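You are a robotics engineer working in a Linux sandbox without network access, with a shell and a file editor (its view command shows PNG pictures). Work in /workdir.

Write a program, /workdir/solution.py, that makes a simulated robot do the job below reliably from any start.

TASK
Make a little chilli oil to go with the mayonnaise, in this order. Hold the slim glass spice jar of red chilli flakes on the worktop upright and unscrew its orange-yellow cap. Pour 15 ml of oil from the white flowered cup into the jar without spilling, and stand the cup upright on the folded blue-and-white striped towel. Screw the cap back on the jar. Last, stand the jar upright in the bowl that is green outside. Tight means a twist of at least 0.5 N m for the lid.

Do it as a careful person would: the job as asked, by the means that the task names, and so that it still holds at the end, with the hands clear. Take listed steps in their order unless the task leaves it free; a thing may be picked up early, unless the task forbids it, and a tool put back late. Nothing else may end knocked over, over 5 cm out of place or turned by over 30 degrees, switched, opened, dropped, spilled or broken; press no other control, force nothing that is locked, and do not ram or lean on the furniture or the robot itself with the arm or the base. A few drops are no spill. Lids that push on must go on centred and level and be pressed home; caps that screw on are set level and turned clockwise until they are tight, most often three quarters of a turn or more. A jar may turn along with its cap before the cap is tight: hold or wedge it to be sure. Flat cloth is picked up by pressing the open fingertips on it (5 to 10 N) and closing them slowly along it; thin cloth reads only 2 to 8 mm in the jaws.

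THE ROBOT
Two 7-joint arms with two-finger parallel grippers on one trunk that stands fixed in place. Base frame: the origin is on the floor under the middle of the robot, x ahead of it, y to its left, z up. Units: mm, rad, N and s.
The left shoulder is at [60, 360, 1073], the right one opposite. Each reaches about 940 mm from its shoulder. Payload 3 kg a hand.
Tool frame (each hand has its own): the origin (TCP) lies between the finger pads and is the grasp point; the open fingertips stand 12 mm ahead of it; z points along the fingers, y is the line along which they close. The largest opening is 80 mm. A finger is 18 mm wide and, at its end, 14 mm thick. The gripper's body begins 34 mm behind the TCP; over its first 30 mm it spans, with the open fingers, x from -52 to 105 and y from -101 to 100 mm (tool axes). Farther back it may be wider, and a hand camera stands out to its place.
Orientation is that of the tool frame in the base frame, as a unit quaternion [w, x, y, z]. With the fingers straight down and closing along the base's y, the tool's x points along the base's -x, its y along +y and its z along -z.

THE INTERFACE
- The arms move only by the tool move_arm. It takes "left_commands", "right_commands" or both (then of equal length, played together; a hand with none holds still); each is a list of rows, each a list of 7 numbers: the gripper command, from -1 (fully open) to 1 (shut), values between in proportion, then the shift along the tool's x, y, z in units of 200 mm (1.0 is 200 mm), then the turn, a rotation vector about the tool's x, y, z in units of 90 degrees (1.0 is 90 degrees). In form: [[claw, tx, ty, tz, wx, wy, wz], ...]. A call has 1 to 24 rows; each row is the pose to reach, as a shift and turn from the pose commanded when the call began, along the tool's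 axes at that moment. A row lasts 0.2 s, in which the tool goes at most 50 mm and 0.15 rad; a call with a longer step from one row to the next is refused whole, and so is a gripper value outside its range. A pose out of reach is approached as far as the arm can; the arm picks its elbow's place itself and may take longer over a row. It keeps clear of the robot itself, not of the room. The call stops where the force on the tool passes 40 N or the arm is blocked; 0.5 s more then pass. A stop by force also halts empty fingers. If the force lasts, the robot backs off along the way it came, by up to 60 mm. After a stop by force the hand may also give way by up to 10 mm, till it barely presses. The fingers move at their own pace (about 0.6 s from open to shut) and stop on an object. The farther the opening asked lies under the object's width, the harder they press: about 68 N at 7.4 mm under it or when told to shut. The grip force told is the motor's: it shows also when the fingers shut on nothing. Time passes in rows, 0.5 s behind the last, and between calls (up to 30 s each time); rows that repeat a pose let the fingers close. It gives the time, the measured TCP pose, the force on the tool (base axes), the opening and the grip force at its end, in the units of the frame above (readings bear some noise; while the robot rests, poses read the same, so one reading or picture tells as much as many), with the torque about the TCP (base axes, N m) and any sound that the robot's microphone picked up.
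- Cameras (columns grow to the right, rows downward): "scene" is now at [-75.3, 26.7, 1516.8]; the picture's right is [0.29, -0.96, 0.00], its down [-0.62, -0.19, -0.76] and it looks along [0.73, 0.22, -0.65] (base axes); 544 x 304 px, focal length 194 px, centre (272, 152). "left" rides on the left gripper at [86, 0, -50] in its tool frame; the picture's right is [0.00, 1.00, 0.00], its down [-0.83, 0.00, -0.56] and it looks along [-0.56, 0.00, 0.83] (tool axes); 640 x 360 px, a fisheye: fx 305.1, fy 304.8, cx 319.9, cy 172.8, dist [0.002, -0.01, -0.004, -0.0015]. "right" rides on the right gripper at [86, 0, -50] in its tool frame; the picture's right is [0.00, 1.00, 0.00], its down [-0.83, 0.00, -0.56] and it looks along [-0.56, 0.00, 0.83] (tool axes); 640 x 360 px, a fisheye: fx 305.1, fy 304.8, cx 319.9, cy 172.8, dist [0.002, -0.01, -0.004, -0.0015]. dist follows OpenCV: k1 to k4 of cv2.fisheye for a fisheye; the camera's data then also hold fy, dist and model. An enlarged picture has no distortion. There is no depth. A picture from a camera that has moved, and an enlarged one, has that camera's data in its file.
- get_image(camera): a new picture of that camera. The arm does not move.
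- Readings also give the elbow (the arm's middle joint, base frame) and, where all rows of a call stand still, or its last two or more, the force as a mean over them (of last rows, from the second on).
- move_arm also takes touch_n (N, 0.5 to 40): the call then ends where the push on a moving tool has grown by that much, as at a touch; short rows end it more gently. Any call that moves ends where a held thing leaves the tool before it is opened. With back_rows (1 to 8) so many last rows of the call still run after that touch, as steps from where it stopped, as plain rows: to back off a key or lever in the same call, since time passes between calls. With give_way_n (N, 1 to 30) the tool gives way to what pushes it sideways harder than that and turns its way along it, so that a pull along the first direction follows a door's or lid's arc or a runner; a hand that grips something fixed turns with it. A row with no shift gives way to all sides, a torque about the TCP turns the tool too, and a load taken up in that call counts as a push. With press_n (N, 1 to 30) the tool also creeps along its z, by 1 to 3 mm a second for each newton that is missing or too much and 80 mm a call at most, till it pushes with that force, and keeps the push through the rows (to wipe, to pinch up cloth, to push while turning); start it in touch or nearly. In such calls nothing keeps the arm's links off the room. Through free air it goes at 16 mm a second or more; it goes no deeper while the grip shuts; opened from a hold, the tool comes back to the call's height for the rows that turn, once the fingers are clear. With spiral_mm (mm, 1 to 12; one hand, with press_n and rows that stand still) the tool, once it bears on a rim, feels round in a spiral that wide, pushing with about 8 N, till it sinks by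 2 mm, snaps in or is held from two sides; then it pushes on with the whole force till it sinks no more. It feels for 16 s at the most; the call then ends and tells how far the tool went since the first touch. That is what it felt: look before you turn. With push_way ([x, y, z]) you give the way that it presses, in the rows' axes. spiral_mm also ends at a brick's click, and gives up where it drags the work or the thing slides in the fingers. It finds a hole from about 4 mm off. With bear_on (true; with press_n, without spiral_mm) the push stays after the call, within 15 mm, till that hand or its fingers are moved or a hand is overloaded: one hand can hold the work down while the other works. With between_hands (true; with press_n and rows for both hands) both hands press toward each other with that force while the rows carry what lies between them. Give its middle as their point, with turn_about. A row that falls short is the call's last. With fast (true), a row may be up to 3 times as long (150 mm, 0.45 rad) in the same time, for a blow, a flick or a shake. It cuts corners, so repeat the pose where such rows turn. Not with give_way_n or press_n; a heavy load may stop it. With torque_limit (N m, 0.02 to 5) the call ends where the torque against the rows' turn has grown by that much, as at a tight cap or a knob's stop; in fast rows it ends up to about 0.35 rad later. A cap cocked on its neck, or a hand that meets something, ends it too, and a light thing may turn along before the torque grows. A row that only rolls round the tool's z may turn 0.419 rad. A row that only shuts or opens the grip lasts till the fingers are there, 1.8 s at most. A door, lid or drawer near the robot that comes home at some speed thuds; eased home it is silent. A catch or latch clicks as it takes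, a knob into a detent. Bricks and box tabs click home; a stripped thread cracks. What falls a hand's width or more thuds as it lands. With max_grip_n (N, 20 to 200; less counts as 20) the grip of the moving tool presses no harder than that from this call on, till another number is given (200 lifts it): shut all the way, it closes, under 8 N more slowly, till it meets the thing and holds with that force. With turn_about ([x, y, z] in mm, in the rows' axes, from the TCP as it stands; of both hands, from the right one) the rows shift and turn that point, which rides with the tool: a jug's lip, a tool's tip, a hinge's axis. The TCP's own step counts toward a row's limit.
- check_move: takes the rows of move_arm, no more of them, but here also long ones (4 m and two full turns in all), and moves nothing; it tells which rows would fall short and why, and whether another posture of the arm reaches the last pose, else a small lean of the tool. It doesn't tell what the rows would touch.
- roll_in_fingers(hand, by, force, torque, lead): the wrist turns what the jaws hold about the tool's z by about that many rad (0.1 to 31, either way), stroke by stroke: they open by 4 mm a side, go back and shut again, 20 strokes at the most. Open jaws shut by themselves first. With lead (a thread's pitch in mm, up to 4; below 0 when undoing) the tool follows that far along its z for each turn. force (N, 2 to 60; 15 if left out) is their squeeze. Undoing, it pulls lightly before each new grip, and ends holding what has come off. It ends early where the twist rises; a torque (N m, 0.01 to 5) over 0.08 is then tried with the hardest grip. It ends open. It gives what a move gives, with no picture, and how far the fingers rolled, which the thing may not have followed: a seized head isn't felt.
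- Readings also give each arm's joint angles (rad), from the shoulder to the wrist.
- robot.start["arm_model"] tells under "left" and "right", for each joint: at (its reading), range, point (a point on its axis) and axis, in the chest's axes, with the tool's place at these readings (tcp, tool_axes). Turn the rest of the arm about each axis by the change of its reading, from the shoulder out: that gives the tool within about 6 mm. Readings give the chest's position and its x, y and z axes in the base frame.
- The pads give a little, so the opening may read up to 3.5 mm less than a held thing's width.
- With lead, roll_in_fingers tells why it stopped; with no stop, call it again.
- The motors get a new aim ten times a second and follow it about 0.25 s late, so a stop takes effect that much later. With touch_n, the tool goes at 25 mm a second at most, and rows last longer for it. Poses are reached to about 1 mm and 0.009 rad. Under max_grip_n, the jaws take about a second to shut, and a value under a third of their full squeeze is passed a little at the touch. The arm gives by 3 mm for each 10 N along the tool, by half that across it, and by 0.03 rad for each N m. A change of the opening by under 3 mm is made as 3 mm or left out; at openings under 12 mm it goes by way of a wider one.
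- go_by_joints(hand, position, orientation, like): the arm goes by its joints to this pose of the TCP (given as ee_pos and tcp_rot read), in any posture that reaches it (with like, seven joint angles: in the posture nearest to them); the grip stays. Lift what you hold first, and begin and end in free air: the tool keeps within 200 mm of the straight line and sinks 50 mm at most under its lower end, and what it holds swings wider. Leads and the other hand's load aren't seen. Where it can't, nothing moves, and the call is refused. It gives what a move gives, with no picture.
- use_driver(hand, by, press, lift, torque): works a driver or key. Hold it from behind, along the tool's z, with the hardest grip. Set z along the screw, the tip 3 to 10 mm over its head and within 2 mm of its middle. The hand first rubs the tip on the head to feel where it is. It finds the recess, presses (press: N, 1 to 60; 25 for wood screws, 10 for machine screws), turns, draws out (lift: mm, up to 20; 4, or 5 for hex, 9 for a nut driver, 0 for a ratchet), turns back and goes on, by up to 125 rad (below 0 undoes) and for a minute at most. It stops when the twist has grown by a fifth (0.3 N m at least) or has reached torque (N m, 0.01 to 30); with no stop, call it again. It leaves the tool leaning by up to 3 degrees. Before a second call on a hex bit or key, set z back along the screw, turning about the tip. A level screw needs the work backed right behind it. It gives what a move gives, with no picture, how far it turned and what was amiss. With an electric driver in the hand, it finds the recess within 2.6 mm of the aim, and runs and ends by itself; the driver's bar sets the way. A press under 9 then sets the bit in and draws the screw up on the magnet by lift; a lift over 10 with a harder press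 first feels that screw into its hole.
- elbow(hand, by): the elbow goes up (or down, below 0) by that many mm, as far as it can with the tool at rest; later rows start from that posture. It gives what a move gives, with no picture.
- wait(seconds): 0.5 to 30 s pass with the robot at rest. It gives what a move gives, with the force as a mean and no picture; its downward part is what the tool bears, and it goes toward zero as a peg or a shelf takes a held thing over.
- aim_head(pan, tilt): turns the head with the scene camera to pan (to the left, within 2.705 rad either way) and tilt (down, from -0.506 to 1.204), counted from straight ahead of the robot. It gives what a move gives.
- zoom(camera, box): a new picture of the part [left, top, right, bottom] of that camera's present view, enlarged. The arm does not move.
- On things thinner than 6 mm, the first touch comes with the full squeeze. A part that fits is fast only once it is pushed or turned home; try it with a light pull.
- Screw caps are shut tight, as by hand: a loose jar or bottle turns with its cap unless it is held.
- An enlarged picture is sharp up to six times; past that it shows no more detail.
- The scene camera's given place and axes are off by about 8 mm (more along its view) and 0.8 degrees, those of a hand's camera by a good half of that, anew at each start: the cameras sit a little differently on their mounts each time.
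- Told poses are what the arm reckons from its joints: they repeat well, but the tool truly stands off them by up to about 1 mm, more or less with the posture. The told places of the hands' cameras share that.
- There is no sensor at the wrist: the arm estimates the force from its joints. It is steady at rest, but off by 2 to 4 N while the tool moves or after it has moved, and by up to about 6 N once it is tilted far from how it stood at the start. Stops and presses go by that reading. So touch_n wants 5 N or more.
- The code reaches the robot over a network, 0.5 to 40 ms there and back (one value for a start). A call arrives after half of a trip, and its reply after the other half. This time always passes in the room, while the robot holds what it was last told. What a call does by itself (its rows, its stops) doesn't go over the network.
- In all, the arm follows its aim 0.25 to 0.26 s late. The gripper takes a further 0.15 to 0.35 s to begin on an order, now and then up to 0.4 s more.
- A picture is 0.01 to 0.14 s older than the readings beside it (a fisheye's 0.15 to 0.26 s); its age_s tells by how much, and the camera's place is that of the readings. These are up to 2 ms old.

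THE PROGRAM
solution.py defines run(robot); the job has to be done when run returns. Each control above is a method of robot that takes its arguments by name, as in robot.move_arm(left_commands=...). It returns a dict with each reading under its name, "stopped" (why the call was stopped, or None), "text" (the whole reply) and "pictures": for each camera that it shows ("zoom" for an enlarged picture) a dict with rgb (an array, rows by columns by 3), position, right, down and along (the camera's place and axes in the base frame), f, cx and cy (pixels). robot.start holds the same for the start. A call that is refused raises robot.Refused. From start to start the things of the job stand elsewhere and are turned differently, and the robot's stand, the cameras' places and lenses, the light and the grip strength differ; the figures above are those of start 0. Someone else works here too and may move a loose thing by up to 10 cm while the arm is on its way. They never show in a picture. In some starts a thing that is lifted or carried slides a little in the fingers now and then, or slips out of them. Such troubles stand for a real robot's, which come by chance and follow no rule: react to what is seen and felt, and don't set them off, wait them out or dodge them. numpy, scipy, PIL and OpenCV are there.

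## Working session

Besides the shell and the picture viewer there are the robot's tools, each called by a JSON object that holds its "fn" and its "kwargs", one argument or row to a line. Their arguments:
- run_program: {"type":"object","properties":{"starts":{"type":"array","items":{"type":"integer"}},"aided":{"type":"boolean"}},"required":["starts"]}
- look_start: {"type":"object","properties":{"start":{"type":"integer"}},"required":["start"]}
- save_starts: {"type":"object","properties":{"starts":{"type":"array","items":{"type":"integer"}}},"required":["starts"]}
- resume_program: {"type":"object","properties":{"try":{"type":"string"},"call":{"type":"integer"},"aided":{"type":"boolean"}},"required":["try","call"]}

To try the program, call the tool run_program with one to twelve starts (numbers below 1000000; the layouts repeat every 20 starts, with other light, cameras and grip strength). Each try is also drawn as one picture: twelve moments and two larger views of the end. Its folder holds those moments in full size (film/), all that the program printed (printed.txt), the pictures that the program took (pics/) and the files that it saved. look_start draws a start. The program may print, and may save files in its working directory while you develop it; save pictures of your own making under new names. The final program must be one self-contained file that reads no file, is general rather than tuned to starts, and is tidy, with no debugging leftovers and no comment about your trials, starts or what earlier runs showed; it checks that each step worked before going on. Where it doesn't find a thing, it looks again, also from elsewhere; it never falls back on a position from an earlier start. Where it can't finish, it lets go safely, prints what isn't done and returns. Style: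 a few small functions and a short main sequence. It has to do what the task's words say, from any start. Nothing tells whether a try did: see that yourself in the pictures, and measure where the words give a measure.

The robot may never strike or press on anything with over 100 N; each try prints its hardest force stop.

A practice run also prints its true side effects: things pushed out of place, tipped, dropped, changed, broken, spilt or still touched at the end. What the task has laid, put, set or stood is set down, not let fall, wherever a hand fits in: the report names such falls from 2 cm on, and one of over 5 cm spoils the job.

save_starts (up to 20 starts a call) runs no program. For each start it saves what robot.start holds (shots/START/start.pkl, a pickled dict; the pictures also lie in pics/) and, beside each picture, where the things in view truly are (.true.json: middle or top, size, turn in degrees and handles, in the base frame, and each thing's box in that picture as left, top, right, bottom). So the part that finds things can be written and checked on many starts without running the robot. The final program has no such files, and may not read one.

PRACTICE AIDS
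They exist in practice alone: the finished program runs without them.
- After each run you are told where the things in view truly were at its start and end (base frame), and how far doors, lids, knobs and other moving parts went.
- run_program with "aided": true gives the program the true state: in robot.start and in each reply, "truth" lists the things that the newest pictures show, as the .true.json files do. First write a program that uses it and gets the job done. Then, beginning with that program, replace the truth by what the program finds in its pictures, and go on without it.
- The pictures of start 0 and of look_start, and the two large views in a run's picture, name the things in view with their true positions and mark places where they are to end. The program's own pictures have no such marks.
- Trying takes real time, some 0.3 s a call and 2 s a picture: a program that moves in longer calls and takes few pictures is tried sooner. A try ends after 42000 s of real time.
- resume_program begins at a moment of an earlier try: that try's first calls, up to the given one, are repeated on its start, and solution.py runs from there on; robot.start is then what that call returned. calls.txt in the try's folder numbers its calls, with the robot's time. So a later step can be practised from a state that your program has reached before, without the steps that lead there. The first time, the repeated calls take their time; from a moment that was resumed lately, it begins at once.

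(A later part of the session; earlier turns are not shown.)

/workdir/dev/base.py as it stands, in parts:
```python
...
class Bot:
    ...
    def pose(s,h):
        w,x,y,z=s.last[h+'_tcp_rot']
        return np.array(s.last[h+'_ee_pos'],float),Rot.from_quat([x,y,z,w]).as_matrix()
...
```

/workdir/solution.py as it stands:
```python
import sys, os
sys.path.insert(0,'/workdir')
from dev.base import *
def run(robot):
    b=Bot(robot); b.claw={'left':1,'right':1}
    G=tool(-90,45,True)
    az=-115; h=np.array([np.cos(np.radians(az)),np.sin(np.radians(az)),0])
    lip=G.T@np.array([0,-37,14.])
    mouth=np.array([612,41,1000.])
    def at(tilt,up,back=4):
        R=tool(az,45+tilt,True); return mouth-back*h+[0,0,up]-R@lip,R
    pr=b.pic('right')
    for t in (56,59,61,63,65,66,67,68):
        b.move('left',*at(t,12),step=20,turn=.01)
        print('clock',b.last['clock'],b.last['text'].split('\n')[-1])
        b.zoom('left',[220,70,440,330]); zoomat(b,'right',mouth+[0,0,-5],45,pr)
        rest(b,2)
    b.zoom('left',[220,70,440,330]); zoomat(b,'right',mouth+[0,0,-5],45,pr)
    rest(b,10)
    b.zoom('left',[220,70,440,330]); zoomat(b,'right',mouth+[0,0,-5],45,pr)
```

View /tmp/m.png

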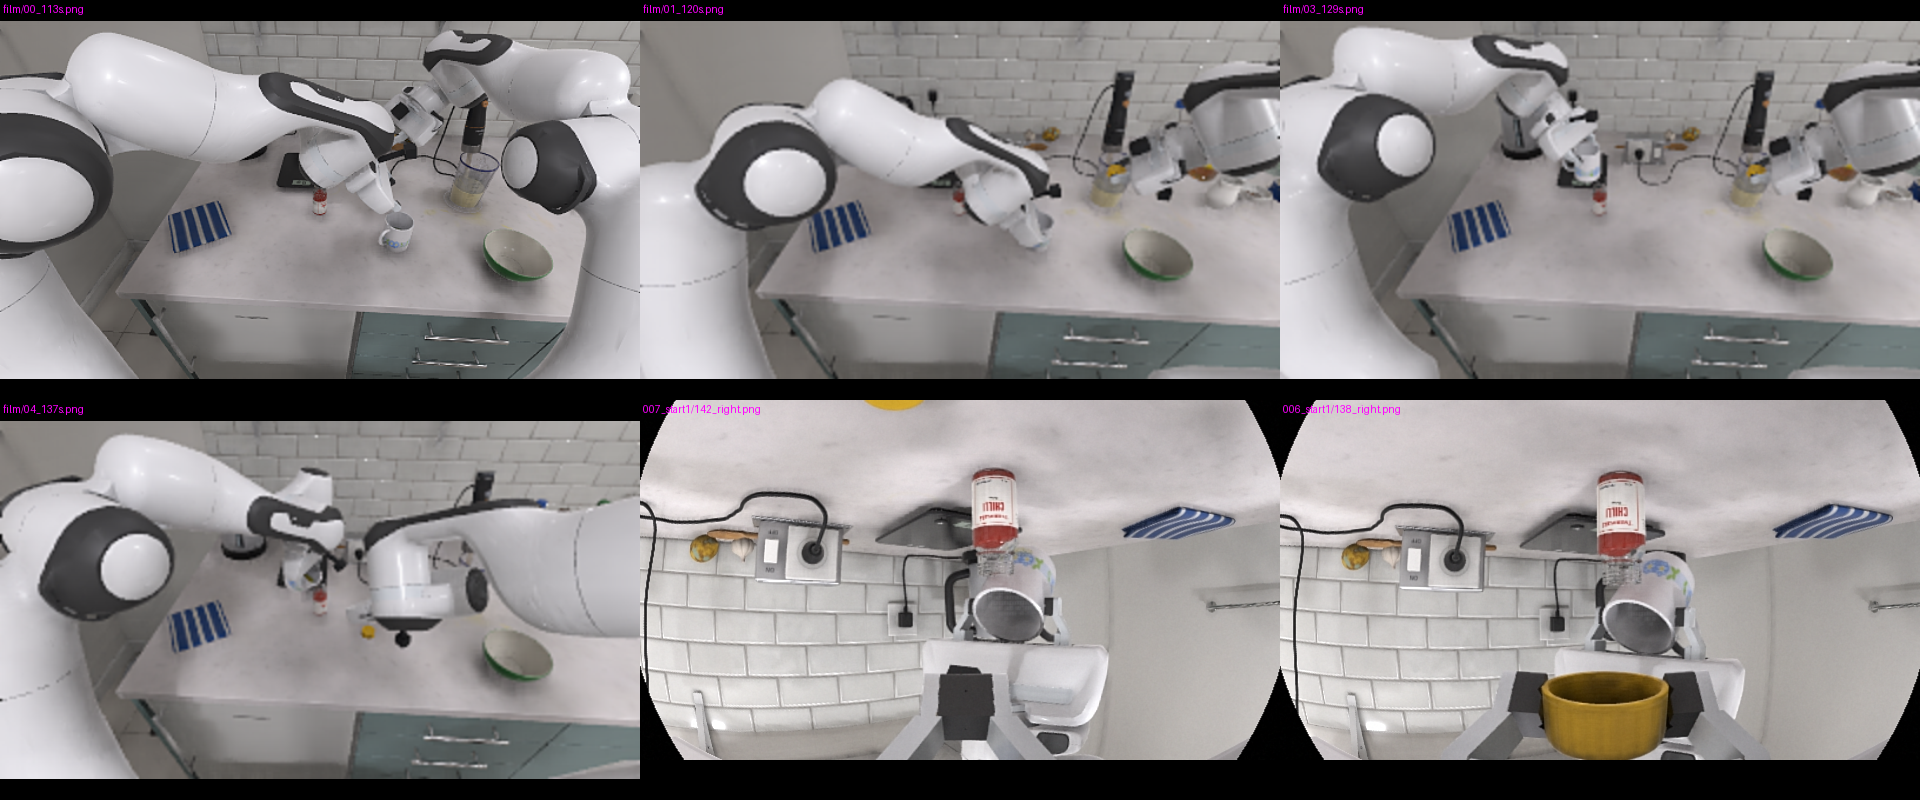

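```bash
cd /workdir
mkdir -p src; cat > src/10_core.py <<'E'
"""Chilli oil: open the spice jar, pour 15 ml of oil into it, shut it and stand it in the bowl.

Lengths are in mm, angles in degrees. A hand's attitude is given by its yaw (the bearing of its
camera side) and its lean about the closing line: 0 is straight down, positive lifts the camera.
"""
import cv2
import numpy as np
from scipy import ndimage
from scipy.optimize import least_squares
from scipy.spatial.transform import Rotation

TOP = 900.0                     # height of the worktop
UP = np.array([0.0, 0.0, 1.0])


class Trouble(Exception):
    """A step could not be done."""


# ---------------------------------------------------------------- geometry

def heading(angle):
    angle = np.radians(angle)
    return np.stack([np.cos(angle), np.sin(angle), np.zeros_like(angle)], -1)


def bearing(v):
    return np.degrees(np.arctan2(v[1], v[0]))


def wrap(angle):
    return (angle + 180) % 360 - 180


def at(place, z):
    return np.array([place[0], place[1], z], float)


def apart(a, b):
    return np.hypot(a[0] - b[0], a[1] - b[1])


def attitude(yaw, lean):
    c, s = np.cos(np.radians(lean)), np.sin(np.radians(lean))
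    x, z = c * heading(yaw) + s * UP, s * heading(yaw) - c * UP
    return np.column_stack([x, np.cross(z, x), z])


def ring(radius, z=0.0, n=72):
    return radius * heading(np.arange(n) * 360 / n) + z * UP


E
cat > src/20_hand.py <<'E'
# ---------------------------------------------------------------- pictures

class View:
    """A picture with its camera's true place."""

    def __init__(self, picture, shift=0.0):
        self.rgb = picture["rgb"]
        self.origin = np.asarray(picture["position"]) + shift
        self.axes = np.column_stack([picture[k] for k in ("right", "down", "along")])
        self.focal = np.array([picture["f"], picture.get("fy", picture["f"])])
        self.centre = np.array([picture["cx"], picture["cy"]])
        self.dist = picture["dist"] if picture.get("model") == "fisheye" else None
        self.size = np.array(self.rgb.shape[1::-1])

    def stretch(self, angle):
        return 1 + sum(k * angle ** (2 * i + 2) for i, k in enumerate(self.dist))

    def pixels(self, points):
        v = (np.asarray(points) - self.origin) @ self.axes
        if self.dist is None:
            return self.centre + self.focal * v[..., :2] / np.maximum(v[..., 2:], 1e-3)
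        r = np.maximum(np.linalg.norm(v[..., :2], axis=-1, keepdims=True), 1e-9)
        angle = np.minimum(np.arctan2(r, v[..., 2:]), 1.3)
        return self.centre + self.focal * v[..., :2] / r * angle * self.stretch(angle)

    def rays(self, pixels):
        v = (np.asarray(pixels) - self.centre) / self.focal
        r = np.maximum(np.linalg.norm(v, axis=-1, keepdims=True), 1e-9)
        angle = np.arctan(r) if self.dist is None else r / self.stretch(r / self.stretch(r))
        return np.concatenate([v / r * np.sin(angle), np.cos(angle)], -1) @ self.axes.T

    def on_level(self, pixels, z):
        rays = self.rays(pixels)
        return self.origin + rays * (z - self.origin[2]) / np.minimum(rays[..., 2:], -1e-3)

    def sample(self, image, points):
        """The image's values where these points show; NaN outside the picture."""
        uv = self.pixels(points).astype(np.float32)
        uv[np.linalg.norm(uv - self.centre, axis=-1) > (315 if self.dist is not None else 1e5)] = -9
        flat = uv.reshape(-1, uv.shape[-2], 2)
        got = cv2.remap(image.astype(np.float32), flat, None, cv2.INTER_LINEAR, borderValue=[np.nan] * 3)
        return got.reshape(uv.shape[:-1] + image.shape[2:])


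# ---------------------------------------------------------------- the hands

class Hand:
    """One arm with its gripper and camera."""

    def __init__(self, robot, name, readings):
        self.robot, self.name, self.readings = robot, name, readings
        self.shoulder = np.array([60.0, 360.0 if name == "left" else -360.0, 1073.0])
        self.claw = -1.0
        self.yaw = 180.0
        self.lens = np.zeros(3)     # how far the camera sits from its nominal place, in tool axes

    def call(self, tool, **arguments):
        reply = getattr(self.robot, tool)(**arguments)
        self.readings.update(reply)
        return reply

    def read(self, what):
        return np.array(self.readings[f"{self.name}_{what}"], float)

    @property
    def place(self):
        return self.read("ee_pos")

    @property
    def axes(self):
        return Rotation.from_quat(np.roll(self.read("tcp_rot"), -1)).as_matrix()

    @property
    def angles(self):
        """Yaw, counted on from the last one so that the wrist never winds up, and lean."""
        x, y, z = self.axes.T
        self.yaw += wrap(bearing(y) + 90 - self.yaw)
        return self.yaw, np.degrees(np.arctan2(x[2], -z[2]))

    def reaches(self, place, yaw, lean):
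        wrist = place + attitude(yaw, lean) @ [88, 0, -207] - self.shoulder
        roll = (yaw - 180 - bearing(place - self.shoulder)) * np.sign(self.shoulder[1])
        return 330 < np.linalg.norm(wrist) < 705 and -190 < roll < 105

    def move(self, place=None, yaw=None, lean=None, speed=200.0, spin=35.0, pivot=(0, 0, 0), **limits):
        """Take the pivot (a point in tool axes) straight to a place. True if nothing stopped the hand."""
        start = np.r_[self.place + self.axes @ pivot, self.angles]
        goal = start.copy()
        for part, value in ((slice(3), place), (3, yaw), (4, lean)):
            goal[part] = goal[part] if value is None else value
        turn = np.hypot(*(goal - start)[3:])
        way = np.linalg.norm((goal - start)[:3]) + np.radians(turn) * np.linalg.norm(pivot)
        steps = int(np.ceil(5 * max(way / speed, turn / spin, 0.1)))
        marks = np.convolve(np.ones(steps), [1, 1] if steps > 2 else [1]).cumsum()
        poses = start + np.outer(marks / marks[-1], goal - start)
        for first in range(0, len(poses), 24):
            rows = [self.row(pose, pivot) for pose in poses[first:first + 24]]
            if self.call("move_arm", **{self.name + "_commands": rows}, **limits)["stopped"]:
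                return False
        return True

    def row(self, pose, pivot):
        axes = attitude(*pose[3:])
        shift = self.axes.T @ (pose[:3] - axes @ pivot - self.place) / 200
        turn = Rotation.from_matrix(self.axes.T @ axes).as_rotvec(degrees=True) / 90
        return [float(v) for v in (self.claw, *shift, *turn)]

    def grip(self, opening, **limits):
        """Drive the jaws to an opening; returns the one they came to."""
        self.claw = 1 - opening / 40
        self.call("move_arm", **{self.name + "_commands": [[self.claw, 0, 0, 0, 0, 0, 0]]}, **limits)
        return float(self.read("opening"))

    def look(self, around=None):
        """A picture; with points to look at, an enlarged one of them."""
        shift = self.axes @ self.lens
        if around is None:
            return View(self.call("get_image", camera=self.name)["pictures"][self.name], shift)
        self.wide.origin = self.place + self.axes @ (self.mount + self.lens)
        self.wide.axes = self.axes @ self.mount_axes
        uv = self.wide.pixels(around)
        low = np.clip(uv.min(0), 0, self.wide.size - 60)
        high = np.clip(uv.max(0), low + 60, self.wide.size)
        reply = self.call("zoom", camera=self.name, box=[float(v) for v in (*low, *high)])
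        return View(reply["pictures"]["zoom"], shift)


E
cat > dev/build.sh <<'E'
#!/bin/bash
# usage: dev/build.sh [extra files...]  -> solution.py
cd /workdir; cat src/[0-9]*.py "$@" > solution.py; python3 -m py_compile solution.py
E
chmod +x dev/build.sh
python3 - <<'E'
import re
s=open('/workdir/src/20_hand.py').read()
s=s.replace("""in tool axes
""","""in tool axes
        self.wide = View(readings["pictures"][name])
        self.mount = self.axes.T @ (self.wide.origin - self.place)
        self.mount_axes = self.axes.T @ self.wide.axes
""")
open('/workdir/src/20_hand.py','w').write(s)
E
cat > dev/t_collect.py <<'E'
import json, pickle
def run(robot):
    rd=dict(robot.start); L,R=Hand(robot,'left',rd),Hand(robot,'right',rd)
    T={t['name']:t for t in robot.start['truth']}
    c=T['flowered cup']; cup=np.array(c['centre'])-3.0*heading(c['yaw'])-12.4*heading(c['yaw']+90); hd=c['yaw']+53
    jar=np.array(T['chilli flakes jar']['centre'])
    D={'truth':T,'cup':cup,'handle':hd,'jar':jar,'views':{}}
    def snap(n,h,around=None):
        v=h.look(around); D['views'][n]=dict(v.__dict__,tcp=h.place,tool=h.axes)
    def go(h,*a,**k):
        ok=h.move(*a,**k)
        e=np.linalg.norm(h.place-a[0])
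        if not ok or e>3: print('MOVE',h.name,a,ok,e,rd['stopped'])
    go(R,[590,-190,1220],180,24); go(L,[600,230,1220],180,18)
    snap('sR',R); snap('sL',L)
    go(L,[450,400,1250],180,0)
    yaw=180+bearing(cup-R.shoulder)
    p=at(cup,1090)-10*heading(yaw)
    while not R.reaches(p,yaw,0): p=p+10*heading(yaw)
    go(R,p,yaw,0); snap('cupR',R); snap('cupRz',R,at(cup,985)+ring(85))
    yaw=yaw+wrap(2*(hd-yaw))/2
    if R.reaches(at(cup,1015),yaw,0):
        go(R,p,yaw,0); go(R,at(cup,1015),yaw,0); snap('cupR2',R); snap('cupR2z',R,at(cup,985)+ring(55)); go(R,p,yaw,0)
    go(R,[450,-350,1250],180,0)
    yaw=180+bearing(jar-L.shoulder)
    lean=next(l for l in range(0,-60,-10) if L.reaches(at(jar,996),yaw,l) or l==-50)
    p=at(jar,1010)-70*attitude(yaw,lean)[:,2]
    go(L,p+60*heading(yaw)+[0,0,60],yaw,lean); go(L,p,yaw,lean); snap('jarL',L); snap('jarLz',L,np.r_[at(jar,1010)+ring(35),at(jar,975)+ring(35)])
    go(L,p+100*heading(yaw)+[0,0,60],yaw,lean)
    p=at(cup,1060)+30*heading(70)
    if L.reaches(p,250,45):
        go(L,p+[0,0,60],250,45); go(L,p,250,45); snap('cupL',L); snap('cupLz',L,at(cup,985)+ring(80))
    pickle.dump(D,open('data.pkl','wb'))
    print('lean',lean)
E
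dev/build.sh dev/t_collect.py
```

```text
(no output)
```

{"fn": "run_program", "kwargs": {
  "starts": [0,3,4,5,7,9,12,13,17,18],
  "aided": true
}}

```text
start 0: the program ran to its end; ended at 19 s after 19 calls; force stops 0; side effects: none; picture: runs/008_start0/film.png
truly, at the start (base frame, mm): chilli flakes jar middle [907.0, 316.0, 950.0], turned 56.0 degrees; flowered cup middle [587.0, -34.0, 943.0], turned 12.0 degrees; folded tea towel middle [704.0, 458.0, 908.0], turned 158.0 degrees; dip bowl top [692.0, -241.0, 908.0], turned -164.0 degrees; green bowl middle [692.0, -241.0, 934.0], turned -164.0 degrees
truly, at the end (base frame, mm): chilli flakes jar middle [907.0, 316.0, 950.0], turned 56.0 degrees; flowered cup middle [587.0, -34.0, 943.0], turned 12.0 degrees; folded tea towel middle [704.0, 458.0, 908.0], turned 158.0 degrees; dip bowl top [692.0, -241.0, 908.0], turned -164.0 degrees; lid middle [907.0, 316.0, 994.0], turned 56.0 degrees; kitchen scale tare button middle [984.0, 105.0, 919.0], slid to -0.0 (shut 0.0, open 2.0); kitchen scale middle [1070.0, 160.0, 909.0], turned -90.0 degrees; green bowl middle [692.0, -241.0, 934.0], turned -164.0 degrees; kettle switch middle [1152.0, 332.0, 938.0], turned to 0.0 degrees (shut 0.0, open 14.0)
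truly, parts that move: blender turbo key slides from 0 (shut) to 2 (open) mm: -0 at the start, -0 to -0 on the way, -0 at the end; blender on key slides from 0 (shut) to 2 (open) mm: -0 at the start, -0 to -0 on the way, -0 at the end; top drawer slides from 0 (shut) to 475 (open) mm: 0 at the start, 0 to 0 on the way, 0 at the end; kitchen scale tare button slides from 0 (shut) to 2 (open) mm: -0 at the start, -0 to -0 on the way, -0 at the end; kettle lid turns from 0 (shut) to 82 (open) degrees: -0 at the start, -0 to -0 on the way, -0 at the end; kettle switch turns from 0 (shut) to 14 (open) degrees: 0 at the start, 0 to 0 on the way, 0 at the end
lean -20

start 3: the program ran to its end; ended at 20 s after 19 calls; force stops 0; side effects: none; picture: runs/008_start3/film.png
truly, at the start (base frame, mm): chilli flakes jar middle [842.0, 12.0, 950.0], turned -79.0 degrees; flowered cup middle [587.0, -138.0, 943.0], turned -112.0 degrees; folded tea towel middle [671.0, 222.0, 908.0], turned 26.0 degrees; dip bowl top [632.0, -403.0, 908.0], turned -100.0 degrees; blender on key middle [951.0, -402.0, 1227.0], slid to -0.0 (shut 0.0, open 2.0); blender turbo key middle [945.0, -404.0, 1203.0], slid to -0.0 (shut 0.0, open 2.0); green bowl middle [632.0, -403.0, 934.0], turned -100.0 degrees; speed dial middle [982.0, -391.0, 1269.0], turned to 0.0 degrees (shut 0.0, open 160.0); stick blender middle [969.0, -396.0, 1171.0], turned -70.0 degrees; blender shaft middle [920.0, -413.0, 1000.0], turned -70.0 degrees
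truly, at the end (base frame, mm): chilli flakes jar middle [842.0, 12.0, 950.0], turned -79.0 degrees; flowered cup middle [587.0, -138.0, 943.0], turned -112.0 degrees; folded tea towel middle [671.0, 222.0, 908.0], turned 26.0 degrees; dip bowl top [632.0, -403.0, 908.0], turned -100.0 degrees; lid middle [842.0, 12.0, 994.0], turned -79.0 degrees; kitchen scale tare button middle [934.0, 55.0, 919.0], slid to -0.0 (shut 0.0, open 2.0); green bowl middle [632.0, -403.0, 934.0], turned -100.0 degrees; kitchen scale middle [1020.0, 110.0, 909.0], turned -90.0 degrees; blender plug middle [1070.0, -90.0, 952.0], turned -90.0 degrees
truly, parts that move: blender on key slides from 0 (shut) to 2 (open) mm: -0 at the start, -0 to -0 on the way, -0 at the end; blender turbo key slides from 0 (shut) to 2 (open) mm: -0 at the start, -0 to -0 on the way, -0 at the end; speed dial turns from 0 (shut) to 160 (open) degrees: 0 at the start, 0 to 0 on the way, 0 at the end; top drawer slides from 0 (shut) to 475 (open) mm: 0 at the start, 0 to 0 on the way, 0 at the end; kitchen scale tare button slides from 0 (shut) to 2 (open) mm: -0 at the start, -0 to -0 on the way, -0 at the end; socket switch turns from -9 (shut) to 9 (open) degrees: 9 at the start, 9 to 9 on the way, 9 at the end; kettle switch turns from 0 (shut) to 14 (open) degrees: 0 at the start, 0 to 0 on the way, 0 at the end
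MOVE left (array([ 755.2062202 ,   50.62434191, 1130.62177826]), np.float64(156.01032441796602), -30) True 3.3697608931376477 None
lean -30

start 4: the program ran to its end; ended at 17 s after 14 calls; force stops 0; side effects: none; picture: runs/008_start4/film.png
truly, at the start (base frame, mm): chilli flakes jar middle [883.0, 171.0, 950.0], turned 91.0 degrees; flowered cup middle [725.0, 53.0, 943.0], turned 62.0 degrees; folded tea towel middle [797.0, 431.0, 908.0], turned -45.0 degrees; dip bowl top [703.0, -300.0, 908.0], turned 97.0 degrees; green bowl middle [703.0, -300.0, 934.0], turned 97.0 degrees
truly, at the end (base frame, mm): chilli flakes jar middle [883.0, 171.0, 950.0], turned 91.0 degrees; flowered cup middle [725.0, 53.0, 943.0], turned 62.0 degrees; folded tea towel middle [797.0, 431.0, 908.0], turned -45.0 degrees; dip bowl top [703.0, -300.0, 908.0], turned 97.0 degrees; lid middle [883.0, 171.0, 994.0], turned 91.0 degrees; kitchen scale tare button middle [984.0, 105.0, 919.0], slid to -0.0 (shut 0.0, open 2.0); kitchen scale middle [1070.0, 160.0, 909.0], turned -90.0 degrees; green bowl middle [703.0, -300.0, 934.0], turned 97.0 degrees
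truly, parts that move: blender turbo key slides from 0 (shut) to 2 (open) mm: -0 at the start, -0 to -0 on the way, -0 at the end; blender on key slides from 0 (shut) to 2 (open) mm: -0 at the start, -0 to -0 on the way, -0 at the end; kitchen scale tare button slides from 0 (shut) to 2 (open) mm: -0 at the start, -0 to -0 on the way, -0 at the end; top drawer slides from 0 (shut) to 475 (open) mm: 0 at the start, 0 to 0 on the way, 0 at the end; kettle switch turns from 0 (shut) to 14 (open) degrees: 0 at the start, 0 to 0 on the way, 0 at the end; socket switch turns from -9 (shut) to 9 (open) degrees: 9 at the start, 9 to 9 on the way, 9 at the end; kettle lid turns from 0 (shut) to 82 (open) degrees: -0 at the start, -0 to -0 on the way, -0 at the end
lean -20

start 5: the program ran to its end; ended at 21 s after 19 calls; force stops 0; side effects: none; picture: runs/008_start5/film.png
truly, at the start (base frame, mm): chilli flakes jar middle [753.0, 126.0, 950.0], turned -148.0 degrees; flowered cup middle [680.0, -116.0, 943.0], turned -129.0 degrees; folded tea towel middle [705.0, 342.0, 908.0], turned 130.0 degrees; dip bowl top [662.0, -327.0, 908.0], turned 99.0 degrees; lid middle [753.0, 126.0, 994.0], turned -148.0 degrees; green bowl middle [662.0, -327.0, 934.0], turned 99.0 degrees; blender turbo key middle [945.0, -354.0, 1203.0], slid to -0.0 (shut 0.0, open 2.0); stick blender middle [969.0, -346.0, 1171.0], turned -70.0 degrees; blender shaft middle [920.0, -363.0, 1000.0], turned -70.0 degrees; blending beaker middle [893.0, -372.0, 977.0], turned -90.0 degrees
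truly, at the end (base frame, mm): chilli flakes jar middle [753.0, 126.0, 950.0], turned -148.0 degrees; flowered cup middle [680.0, -116.0, 943.0], turned -129.0 degrees; folded tea towel middle [705.0, 342.0, 908.0], turned 130.0 degrees; dip bowl top [662.0, -327.0, 908.0], turned 99.0 degrees; lid middle [753.0, 126.0, 994.0], turned -148.0 degrees; kitchen scale tare button middle [934.0, 105.0, 919.0], slid to -0.0 (shut 0.0, open 2.0); green bowl middle [662.0, -327.0, 934.0], turned 99.0 degrees; kitchen scale middle [1020.0, 160.0, 909.0], turned -90.0 degrees
truly, parts that move: blender turbo key slides from 0 (shut) to 2 (open) mm: -0 at the start, -0 to -0 on the way, -0 at the end; top drawer slides from 0 (shut) to 475 (open) mm: 0 at the start, 0 to 0 on the way, 0 at the end; kitchen scale tare button slides from 0 (shut) to 2 (open) mm: -0 at the start, -0 to -0 on the way, -0 at the end; socket switch turns from -9 (shut) to 9 (open) degrees: 9 at the start, 9 to 9 on the way, 9 at the end; second drawer slides from 0 (shut) to 475 (open) mm: 0 at the start, 0 to 0 on the way, 0 at the end; kettle switch turns from 0 (shut) to 14 (open) degrees: 0 at the start, 0 to 0 on the way, 0 at the end
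lean 0

start 7: the program ran to its end; ended at 19 s after 19 calls; force stops 0; side effects: none; picture: runs/008_start7/film.png
truly, at the start (base frame, mm): chilli flakes jar middle [698.0, 226.0, 950.0], turned 44.0 degrees; flowered cup middle [516.0, 15.0, 943.0], turned -1.0 degrees; folded tea towel middle [488.0, 344.0, 908.0], turned -14.0 degrees; dip bowl top [488.0, -365.0, 908.0], turned -141.0 degrees; stick blender middle [819.0, -346.0, 1171.0], turned -70.0 degrees; lid middle [698.0, 226.0, 994.0], turned 44.0 degrees; blender shaft middle [770.0, -363.0, 1000.0], turned -70.0 degrees; green bowl middle [488.0, -365.0, 934.0], turned -141.0 degrees; blending beaker middle [743.0, -373.0, 977.0], turned -90.0 degrees
truly, at the end (base frame, mm): chilli flakes jar middle [698.0, 226.0, 950.0], turned 44.0 degrees; flowered cup middle [516.0, 15.0, 943.0], turned -1.0 degrees; folded tea towel middle [488.0, 344.0, 908.0], turned -14.0 degrees; dip bowl top [488.0, -365.0, 908.0], turned -141.0 degrees; lid middle [698.0, 226.0, 994.0], turned 44.0 degrees; kitchen scale tare button middle [784.0, 105.0, 919.0], slid to -0.0 (shut 0.0, open 2.0); green bowl middle [488.0, -365.0, 934.0], turned -141.0 degrees; kitchen scale middle [870.0, 160.0, 909.0], turned -90.0 degrees; stick blender middle [819.0, -346.0, 1171.0], turned -70.0 degrees; speed dial middle [832.0, -341.0, 1269.0], turned to 0.0 degrees (shut 0.0, open 160.0); blender shaft middle [770.0, -363.0, 1000.0], turned -70.0 degrees; blending beaker middle [743.0, -373.0, 977.0], turned -90.0 degrees; kettle switch middle [952.0, 332.0, 938.0], turned to 0.0 degrees (shut 0.0, open 14.0)
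truly, parts that move: socket switch turns from -9 (shut) to 9 (open) degrees: 9 at the start, 9 to 9 on the way, 9 at the end; kitchen scale tare button slides from 0 (shut) to 2 (open) mm: -0 at the start, -0 to -0 on the way, -0 at the end; top drawer slides from 0 (shut) to 475 (open) mm: 0 at the start, 0 to 0 on the way, 0 at the end; kettle switch turns from 0 (shut) to 14 (open) degrees: 0 at the start, 0 to 0 on the way, 0 at the end; kettle lid turns from 0 (shut) to 82 (open) degrees: -0 at the start, -0 to -0 on the way, -0 at the end; speed dial turns from 0 (shut) to 160 (open) degrees: 0 at the start, 0 to 0 on the way, 0 at the end
lean 0

start 9: the program ran to its end; ended at 22 s after 19 calls; force stops 0; side effects: none; picture: runs/008_start9/film.png
truly, at the start (base frame, mm): chilli flakes jar middle [671.0, 88.0, 950.0], turned -118.0 degrees; flowered cup middle [462.0, 12.0, 943.0], turned 30.0 degrees; folded tea towel middle [449.0, 365.0, 908.0], turned 150.0 degrees; dip bowl top [461.0, -377.0, 908.0], turned 50.0 degrees; blender turbo key middle [795.0, -354.0, 1203.0], slid to -0.0 (shut 0.0, open 2.0); blender on key middle [801.0, -352.0, 1227.0], slid to -0.0 (shut 0.0, open 2.0); stick blender middle [819.0, -346.0, 1171.0], turned -70.0 degrees; speed dial middle [832.0, -341.0, 1269.0], turned to 0.0 degrees (shut 0.0, open 160.0); blender shaft middle [770.0, -363.0, 1000.0], turned -70.0 degrees; blending beaker middle [743.0, -373.0, 977.0], turned -90.0 degrees; lid middle [671.0, 88.0, 994.0], turned -118.0 degrees; green bowl middle [461.0, -377.0, 934.0], turned 50.0 degrees; blender cord middle [909.0, -269.0, 957.0]
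truly, at the end (base frame, mm): chilli flakes jar middle [671.0, 88.0, 950.0], turned -118.0 degrees; flowered cup middle [462.0, 12.0, 943.0], turned 30.0 degrees; folded tea towel middle [449.0, 365.0, 908.0], turned 150.0 degrees; dip bowl top [461.0, -377.0, 908.0], turned 50.0 degrees; lid middle [671.0, 88.0, 994.0], turned -118.0 degrees; kitchen scale tare button middle [784.0, 105.0, 919.0], slid to -0.0 (shut 0.0, open 2.0); green bowl middle [461.0, -377.0, 934.0], turned 50.0 degrees; blender turbo key middle [795.0, -354.0, 1203.0], slid to -0.0 (shut 0.0, open 2.0); stick blender middle [819.0, -346.0, 1171.0], turned -70.0 degrees; kitchen scale middle [870.0, 160.0, 909.0], turned -90.0 degrees; speed dial middle [832.0, -341.0, 1269.0], turned to 0.0 degrees (shut 0.0, open 160.0); blender shaft middle [770.0, -363.0, 1000.0], turned -70.0 degrees; blending beaker middle [743.0, -373.0, 977.0], turned -90.0 degrees; blender plug middle [920.0, -40.0, 952.0], turned -90.0 degrees
truly, parts that move: blender turbo key slides from 0 (shut) to 2 (open) mm: -0 at the start, -0 to -0 on the way, -0 at the end; blender on key slides from 0 (shut) to 2 (open) mm: -0 at the start, -0 to -0 on the way, -0 at the end; speed dial turns from 0 (shut) to 160 (open) degrees: 0 at the start, 0 to 0 on the way, 0 at the end; socket switch turns from -9 (shut) to 9 (open) degrees: 9 at the start, 9 to 9 on the way, 9 at the end; kitchen scale tare button slides from 0 (shut) to 2 (open) mm: -0 at the start, -0 to -0 on the way, -0 at the end; top drawer slides from 0 (shut) to 475 (open) mm: 0 at the start, 0 to 0 on the way, 0 at the end; kettle switch turns from 0 (shut) to 14 (open) degrees: 0 at the start, 0 to 0 on the way, 0 at the end
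MOVE left (array([ 616.18611501,  112.40159856, 1140.        ]), np.float64(156.002717782689), 0) True 3.3004068185517 None
lean 0

start 12: the program ran to its end; ended at 19 s after 19 calls; force stops 0; side effects: none; picture: runs/008_start12/film.png
truly, at the start (base frame, mm): chilli flakes jar middle [775.0, 26.0, 950.0], turned 65.0 degrees; flowered cup middle [741.0, -227.0, 943.0], turned -96.0 degrees; folded tea towel middle [736.0, 216.0, 908.0], turned -126.0 degrees; dip bowl top [619.0, -419.0, 908.0], turned -56.0 degrees; lid middle [775.0, 26.0, 994.0], turned 65.0 degrees; green bowl middle [619.0, -419.0, 934.0], turned -56.0 degrees; blender on key middle [951.0, -402.0, 1227.0], slid to -0.0 (shut 0.0, open 2.0); blender turbo key middle [945.0, -404.0, 1203.0], slid to -0.0 (shut 0.0, open 2.0); stick blender middle [969.0, -396.0, 1171.0], turned -70.0 degrees; speed dial middle [982.0, -391.0, 1269.0], turned to 0.0 degrees (shut 0.0, open 160.0)
truly, at the end (base frame, mm): chilli flakes jar middle [775.0, 26.0, 950.0], turned 65.0 degrees; flowered cup middle [741.0, -227.0, 943.0], turned -96.0 degrees; folded tea towel middle [736.0, 216.0, 908.0], turned -126.0 degrees; dip bowl top [619.0, -419.0, 908.0], turned -56.0 degrees; lid middle [775.0, 26.0, 994.0], turned 65.0 degrees; kitchen scale tare button middle [934.0, 55.0, 919.0], slid to -0.0 (shut 0.0, open 2.0); green bowl middle [619.0, -419.0, 934.0], turned -56.0 degrees; kitchen scale middle [1020.0, 110.0, 909.0], turned -90.0 degrees
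truly, parts that move: blender on key slides from 0 (shut) to 2 (open) mm: -0 at the start, -0 to -0 on the way, -0 at the end; blender turbo key slides from 0 (shut) to 2 (open) mm: -0 at the start, -0 to -0 on the way, -0 at the end; speed dial turns from 0 (shut) to 160 (open) degrees: 0 at the start, 0 to 0 on the way, 0 at the end; top drawer slides from 0 (shut) to 475 (open) mm: 0 at the start, 0 to 0 on the way, 0 at the end; kitchen scale tare button slides from 0 (shut) to 2 (open) mm: -0 at the start, -0 to -0 on the way, -0 at the end; socket switch turns from -9 (shut) to 9 (open) degrees: 9 at the start, 9 to 9 on the way, 9 at the end; second drawer slides from 0 (shut) to 475 (open) mm: 0 at the start, 0 to 0 on the way, 0 at the end; kettle switch turns from 0 (shut) to 14 (open) degrees: 0 at the start, 0 to 0 on the way, 0 at the end
lean -10

start 13: the program ran to its end; ended at 19 s after 19 calls; force stops 0; side effects: none; picture: runs/008_start13/film.png
truly, at the start (base frame, mm): chilli flakes jar middle [665.0, 194.0, 950.0], turned 58.0 degrees; flowered cup middle [538.0, -17.0, 943.0], turned -69.0 degrees; folded tea towel middle [458.0, 157.0, 908.0], turned -73.0 degrees; dip bowl top [484.0, -341.0, 908.0], turned 44.0 degrees; blender turbo key middle [795.0, -354.0, 1203.0], slid to -0.0 (shut 0.0, open 2.0); stick blender middle [819.0, -346.0, 1171.0], turned -70.0 degrees; speed dial middle [832.0, -341.0, 1269.0], turned to 0.0 degrees (shut 0.0, open 160.0); blender shaft middle [770.0, -363.0, 1000.0], turned -70.0 degrees; lid middle [665.0, 194.0, 994.0], turned 58.0 degrees; blending beaker middle [743.0, -373.0, 977.0], turned -90.0 degrees; green bowl middle [484.0, -341.0, 934.0], turned 44.0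 degrees; blender cord middle [909.0, -269.0, 957.0]; socket switch middle [941.0, -107.0, 952.0], turned to 9.0 degrees (shut -9.0, open 9.0); blender plug middle [920.0, -40.0, 952.0], turned -90.0 degrees; kitchen scale tare button middle [784.0, 105.0, 919.0], slid to -0.0 (shut 0.0, open 2.0)
truly, at the end (base frame, mm): chilli flakes jar middle [665.0, 194.0, 950.0], turned 58.0 degrees; flowered cup middle [538.0, -17.0, 943.0], turned -69.0 degrees; folded tea towel middle [458.0, 157.0, 908.0], turned -73.0 degrees; dip bowl top [484.0, -341.0, 908.0], turned 44.0 degrees; lid middle [665.0, 194.0, 994.0], turned 58.0 degrees; green bowl middle [484.0, -341.0, 934.0], turned 44.0 degrees; kitchen scale tare button middle [784.0, 105.0, 919.0], slid to -0.0 (shut 0.0, open 2.0); blender turbo key middle [795.0, -354.0, 1203.0], slid to -0.0 (shut 0.0, open 2.0); stick blender middle [819.0, -346.0, 1171.0], turned -70.0 degrees; kitchen scale middle [870.0, 160.0, 909.0], turned -90.0 degrees; blender shaft middle [770.0, -363.0, 1000.0], turned -70.0 degrees; blending beaker middle [743.0, -373.0, 977.0], turned -90.0 degrees; kettle switch middle [952.0, 332.0, 938.0], turned to 0.0 degrees (shut 0.0, open 14.0)
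truly, parts that move: blender turbo key slides from 0 (shut) to 2 (open) mm: -0 at the start, -0 to -0 on the way, -0 at the end; speed dial turns from 0 (shut) to 160 (open) degrees: 0 at the start, 0 to 0 on the way, 0 at the end; socket switch turns from -9 (shut) to 9 (open) degrees: 9 at the start, 9 to 9 on the way, 9 at the end; kitchen scale tare button slides from 0 (shut) to 2 (open) mm: -0 at the start, -0 to -0 on the way, -0 at the end; top drawer slides from 0 (shut) to 475 (open) mm: 0 at the start, 0 to 0 on the way, 0 at the end; kettle switch turns from 0 (shut) to 14 (open) degrees: 0 at the start, 0 to 0 on the way, 0 at the end; kettle lid turns from 0 (shut) to 82 (open) degrees: -0 at the start, -0 to -0 on the way, -0 at the end
lean 0

start 17: the program ran to its end; ended at 20 s after 19 calls; force stops 0; side effects: none; picture: runs/008_start17/film.png
truly, at the start (base frame, mm): chilli flakes jar middle [586.0, 113.0, 950.0], turned 126.0 degrees; flowered cup middle [377.0, -58.0, 943.0], turned -76.0 degrees; folded tea towel middle [543.0, 339.0, 908.0], turned 78.0 degrees; dip bowl top [455.0, -329.0, 908.0], turned 97.0 degrees; lid middle [586.0, 113.0, 994.0], turned 126.0 degrees; blender on key middle [751.0, -402.0, 1227.0], slid to -0.0 (shut 0.0, open 2.0); blender turbo key middle [745.0, -404.0, 1203.0], slid to -0.0 (shut 0.0, open 2.0); speed dial middle [782.0, -391.0, 1269.0], turned to 0.0 degrees (shut 0.0, open 160.0); stick blender middle [769.0, -396.0, 1171.0], turned -70.0 degrees; green bowl middle [455.0, -329.0, 934.0], turned 97.0 degrees
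truly, at the end (base frame, mm): chilli flakes jar middle [586.0, 113.0, 950.0], turned 126.0 degrees; flowered cup middle [377.0, -58.0, 943.0], turned -76.0 degrees; folded tea towel middle [543.0, 339.0, 908.0], turned 78.0 degrees; dip bowl top [455.0, -329.0, 908.0], turned 97.0 degrees; lid middle [586.0, 113.0, 994.0], turned 126.0 degrees; green bowl middle [455.0, -329.0, 934.0], turned 97.0 degrees; stick blender middle [769.0, -396.0, 1171.0], turned -70.0 degrees; speed dial middle [782.0, -391.0, 1269.0], turned to 0.0 degrees (shut 0.0, open 160.0); kitchen scale tare button middle [734.0, 55.0, 919.0], slid to -0.0 (shut 0.0, open 2.0); blender shaft middle [720.0, -413.0, 1000.0], turned -70.0 degrees; blending beaker middle [693.0, -422.0, 977.0], turned -90.0 degrees; kitchen scale middle [820.0, 110.0, 909.0], turned -90.0 degrees
truly, parts that move: blender on key slides from 0 (shut) to 2 (open) mm: -0 at the start, -0 to -0 on the way, -0 at the end; blender turbo key slides from 0 (shut) to 2 (open) mm: -0 at the start, -0 to -0 on the way, -0 at the end; speed dial turns from 0 (shut) to 160 (open) degrees: 0 at the start, 0 to 0 on the way, 0 at the end; socket switch turns from -9 (shut) to 9 (open) degrees: 9 at the start, 9 to 9 on the way, 9 at the end; kitchen scale tare button slides from 0 (shut) to 2 (open) mm: -0 at the start, -0 to -0 on the way, -0 at the end; kettle lid turns from 0 (shut) to 82 (open) degrees: -0 at the start, -0 to -0 on the way, -0 at the end; top drawer slides from 0 (shut) to 475 (open) mm: 0 at the start, 0 to 0 on the way, 0 at the end; kettle switch turns from 0 (shut) to 14 (open) degrees: 0 at the start, 0 to 0 on the way, 0 at the end
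lean 0

start 18: the program ran to its end; ended at 20 s after 19 calls; force stops 0; side effects: none; picture: runs/008_start18/film.png
truly, at the start (base frame, mm): chilli flakes jar middle [844.0, 154.0, 950.0], turned 64.0 degrees; flowered cup middle [724.0, -108.0, 943.0], turned 173.0 degrees; folded tea towel middle [645.0, 170.0, 908.0], turned 167.0 degrees; dip bowl top [699.0, -494.0, 908.0], turned -126.0 degrees; lid middle [844.0, 154.0, 994.0], turned 64.0 degrees
truly, at the end (base frame, mm): chilli flakes jar middle [844.0, 154.0, 950.0], turned 64.0 degrees; flowered cup middle [724.0, -108.0, 943.0], turned 173.0 degrees; folded tea towel middle [645.0, 170.0, 908.0], turned 167.0 degrees; dip bowl top [699.0, -494.0, 908.0], turned -126.0 degrees; lid middle [844.0, 154.0, 994.0], turned 64.0 degrees; kitchen scale tare button middle [984.0, 55.0, 919.0], slid to -0.0 (shut 0.0, open 2.0); kitchen scale middle [1070.0, 110.0, 909.0], turned -90.0 degrees; green bowl middle [699.0, -494.0, 934.0], turned -126.0 degrees
truly, parts that move: kitchen scale tare button slides from 0 (shut) to 2 (open) mm: -0 at the start, -0 to -0 on the way, -0 at the end; top drawer slides from 0 (shut) to 475 (open) mm: 0 at the start, 0 to 0 on the way, 0 at the end; socket switch turns from -9 (shut) to 9 (open) degrees: 9 at the start, 9 to 9 on the way, 9 at the end; kettle lid turns from 0 (shut) to 82 (open) degrees: -0 at the start, -0 to -0 on the way, -0 at the end; kettle switch turns from 0 (shut) to 14 (open) degrees: 0 at the start, 0 to 0 on the way, 0 at the end
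lean -10
```

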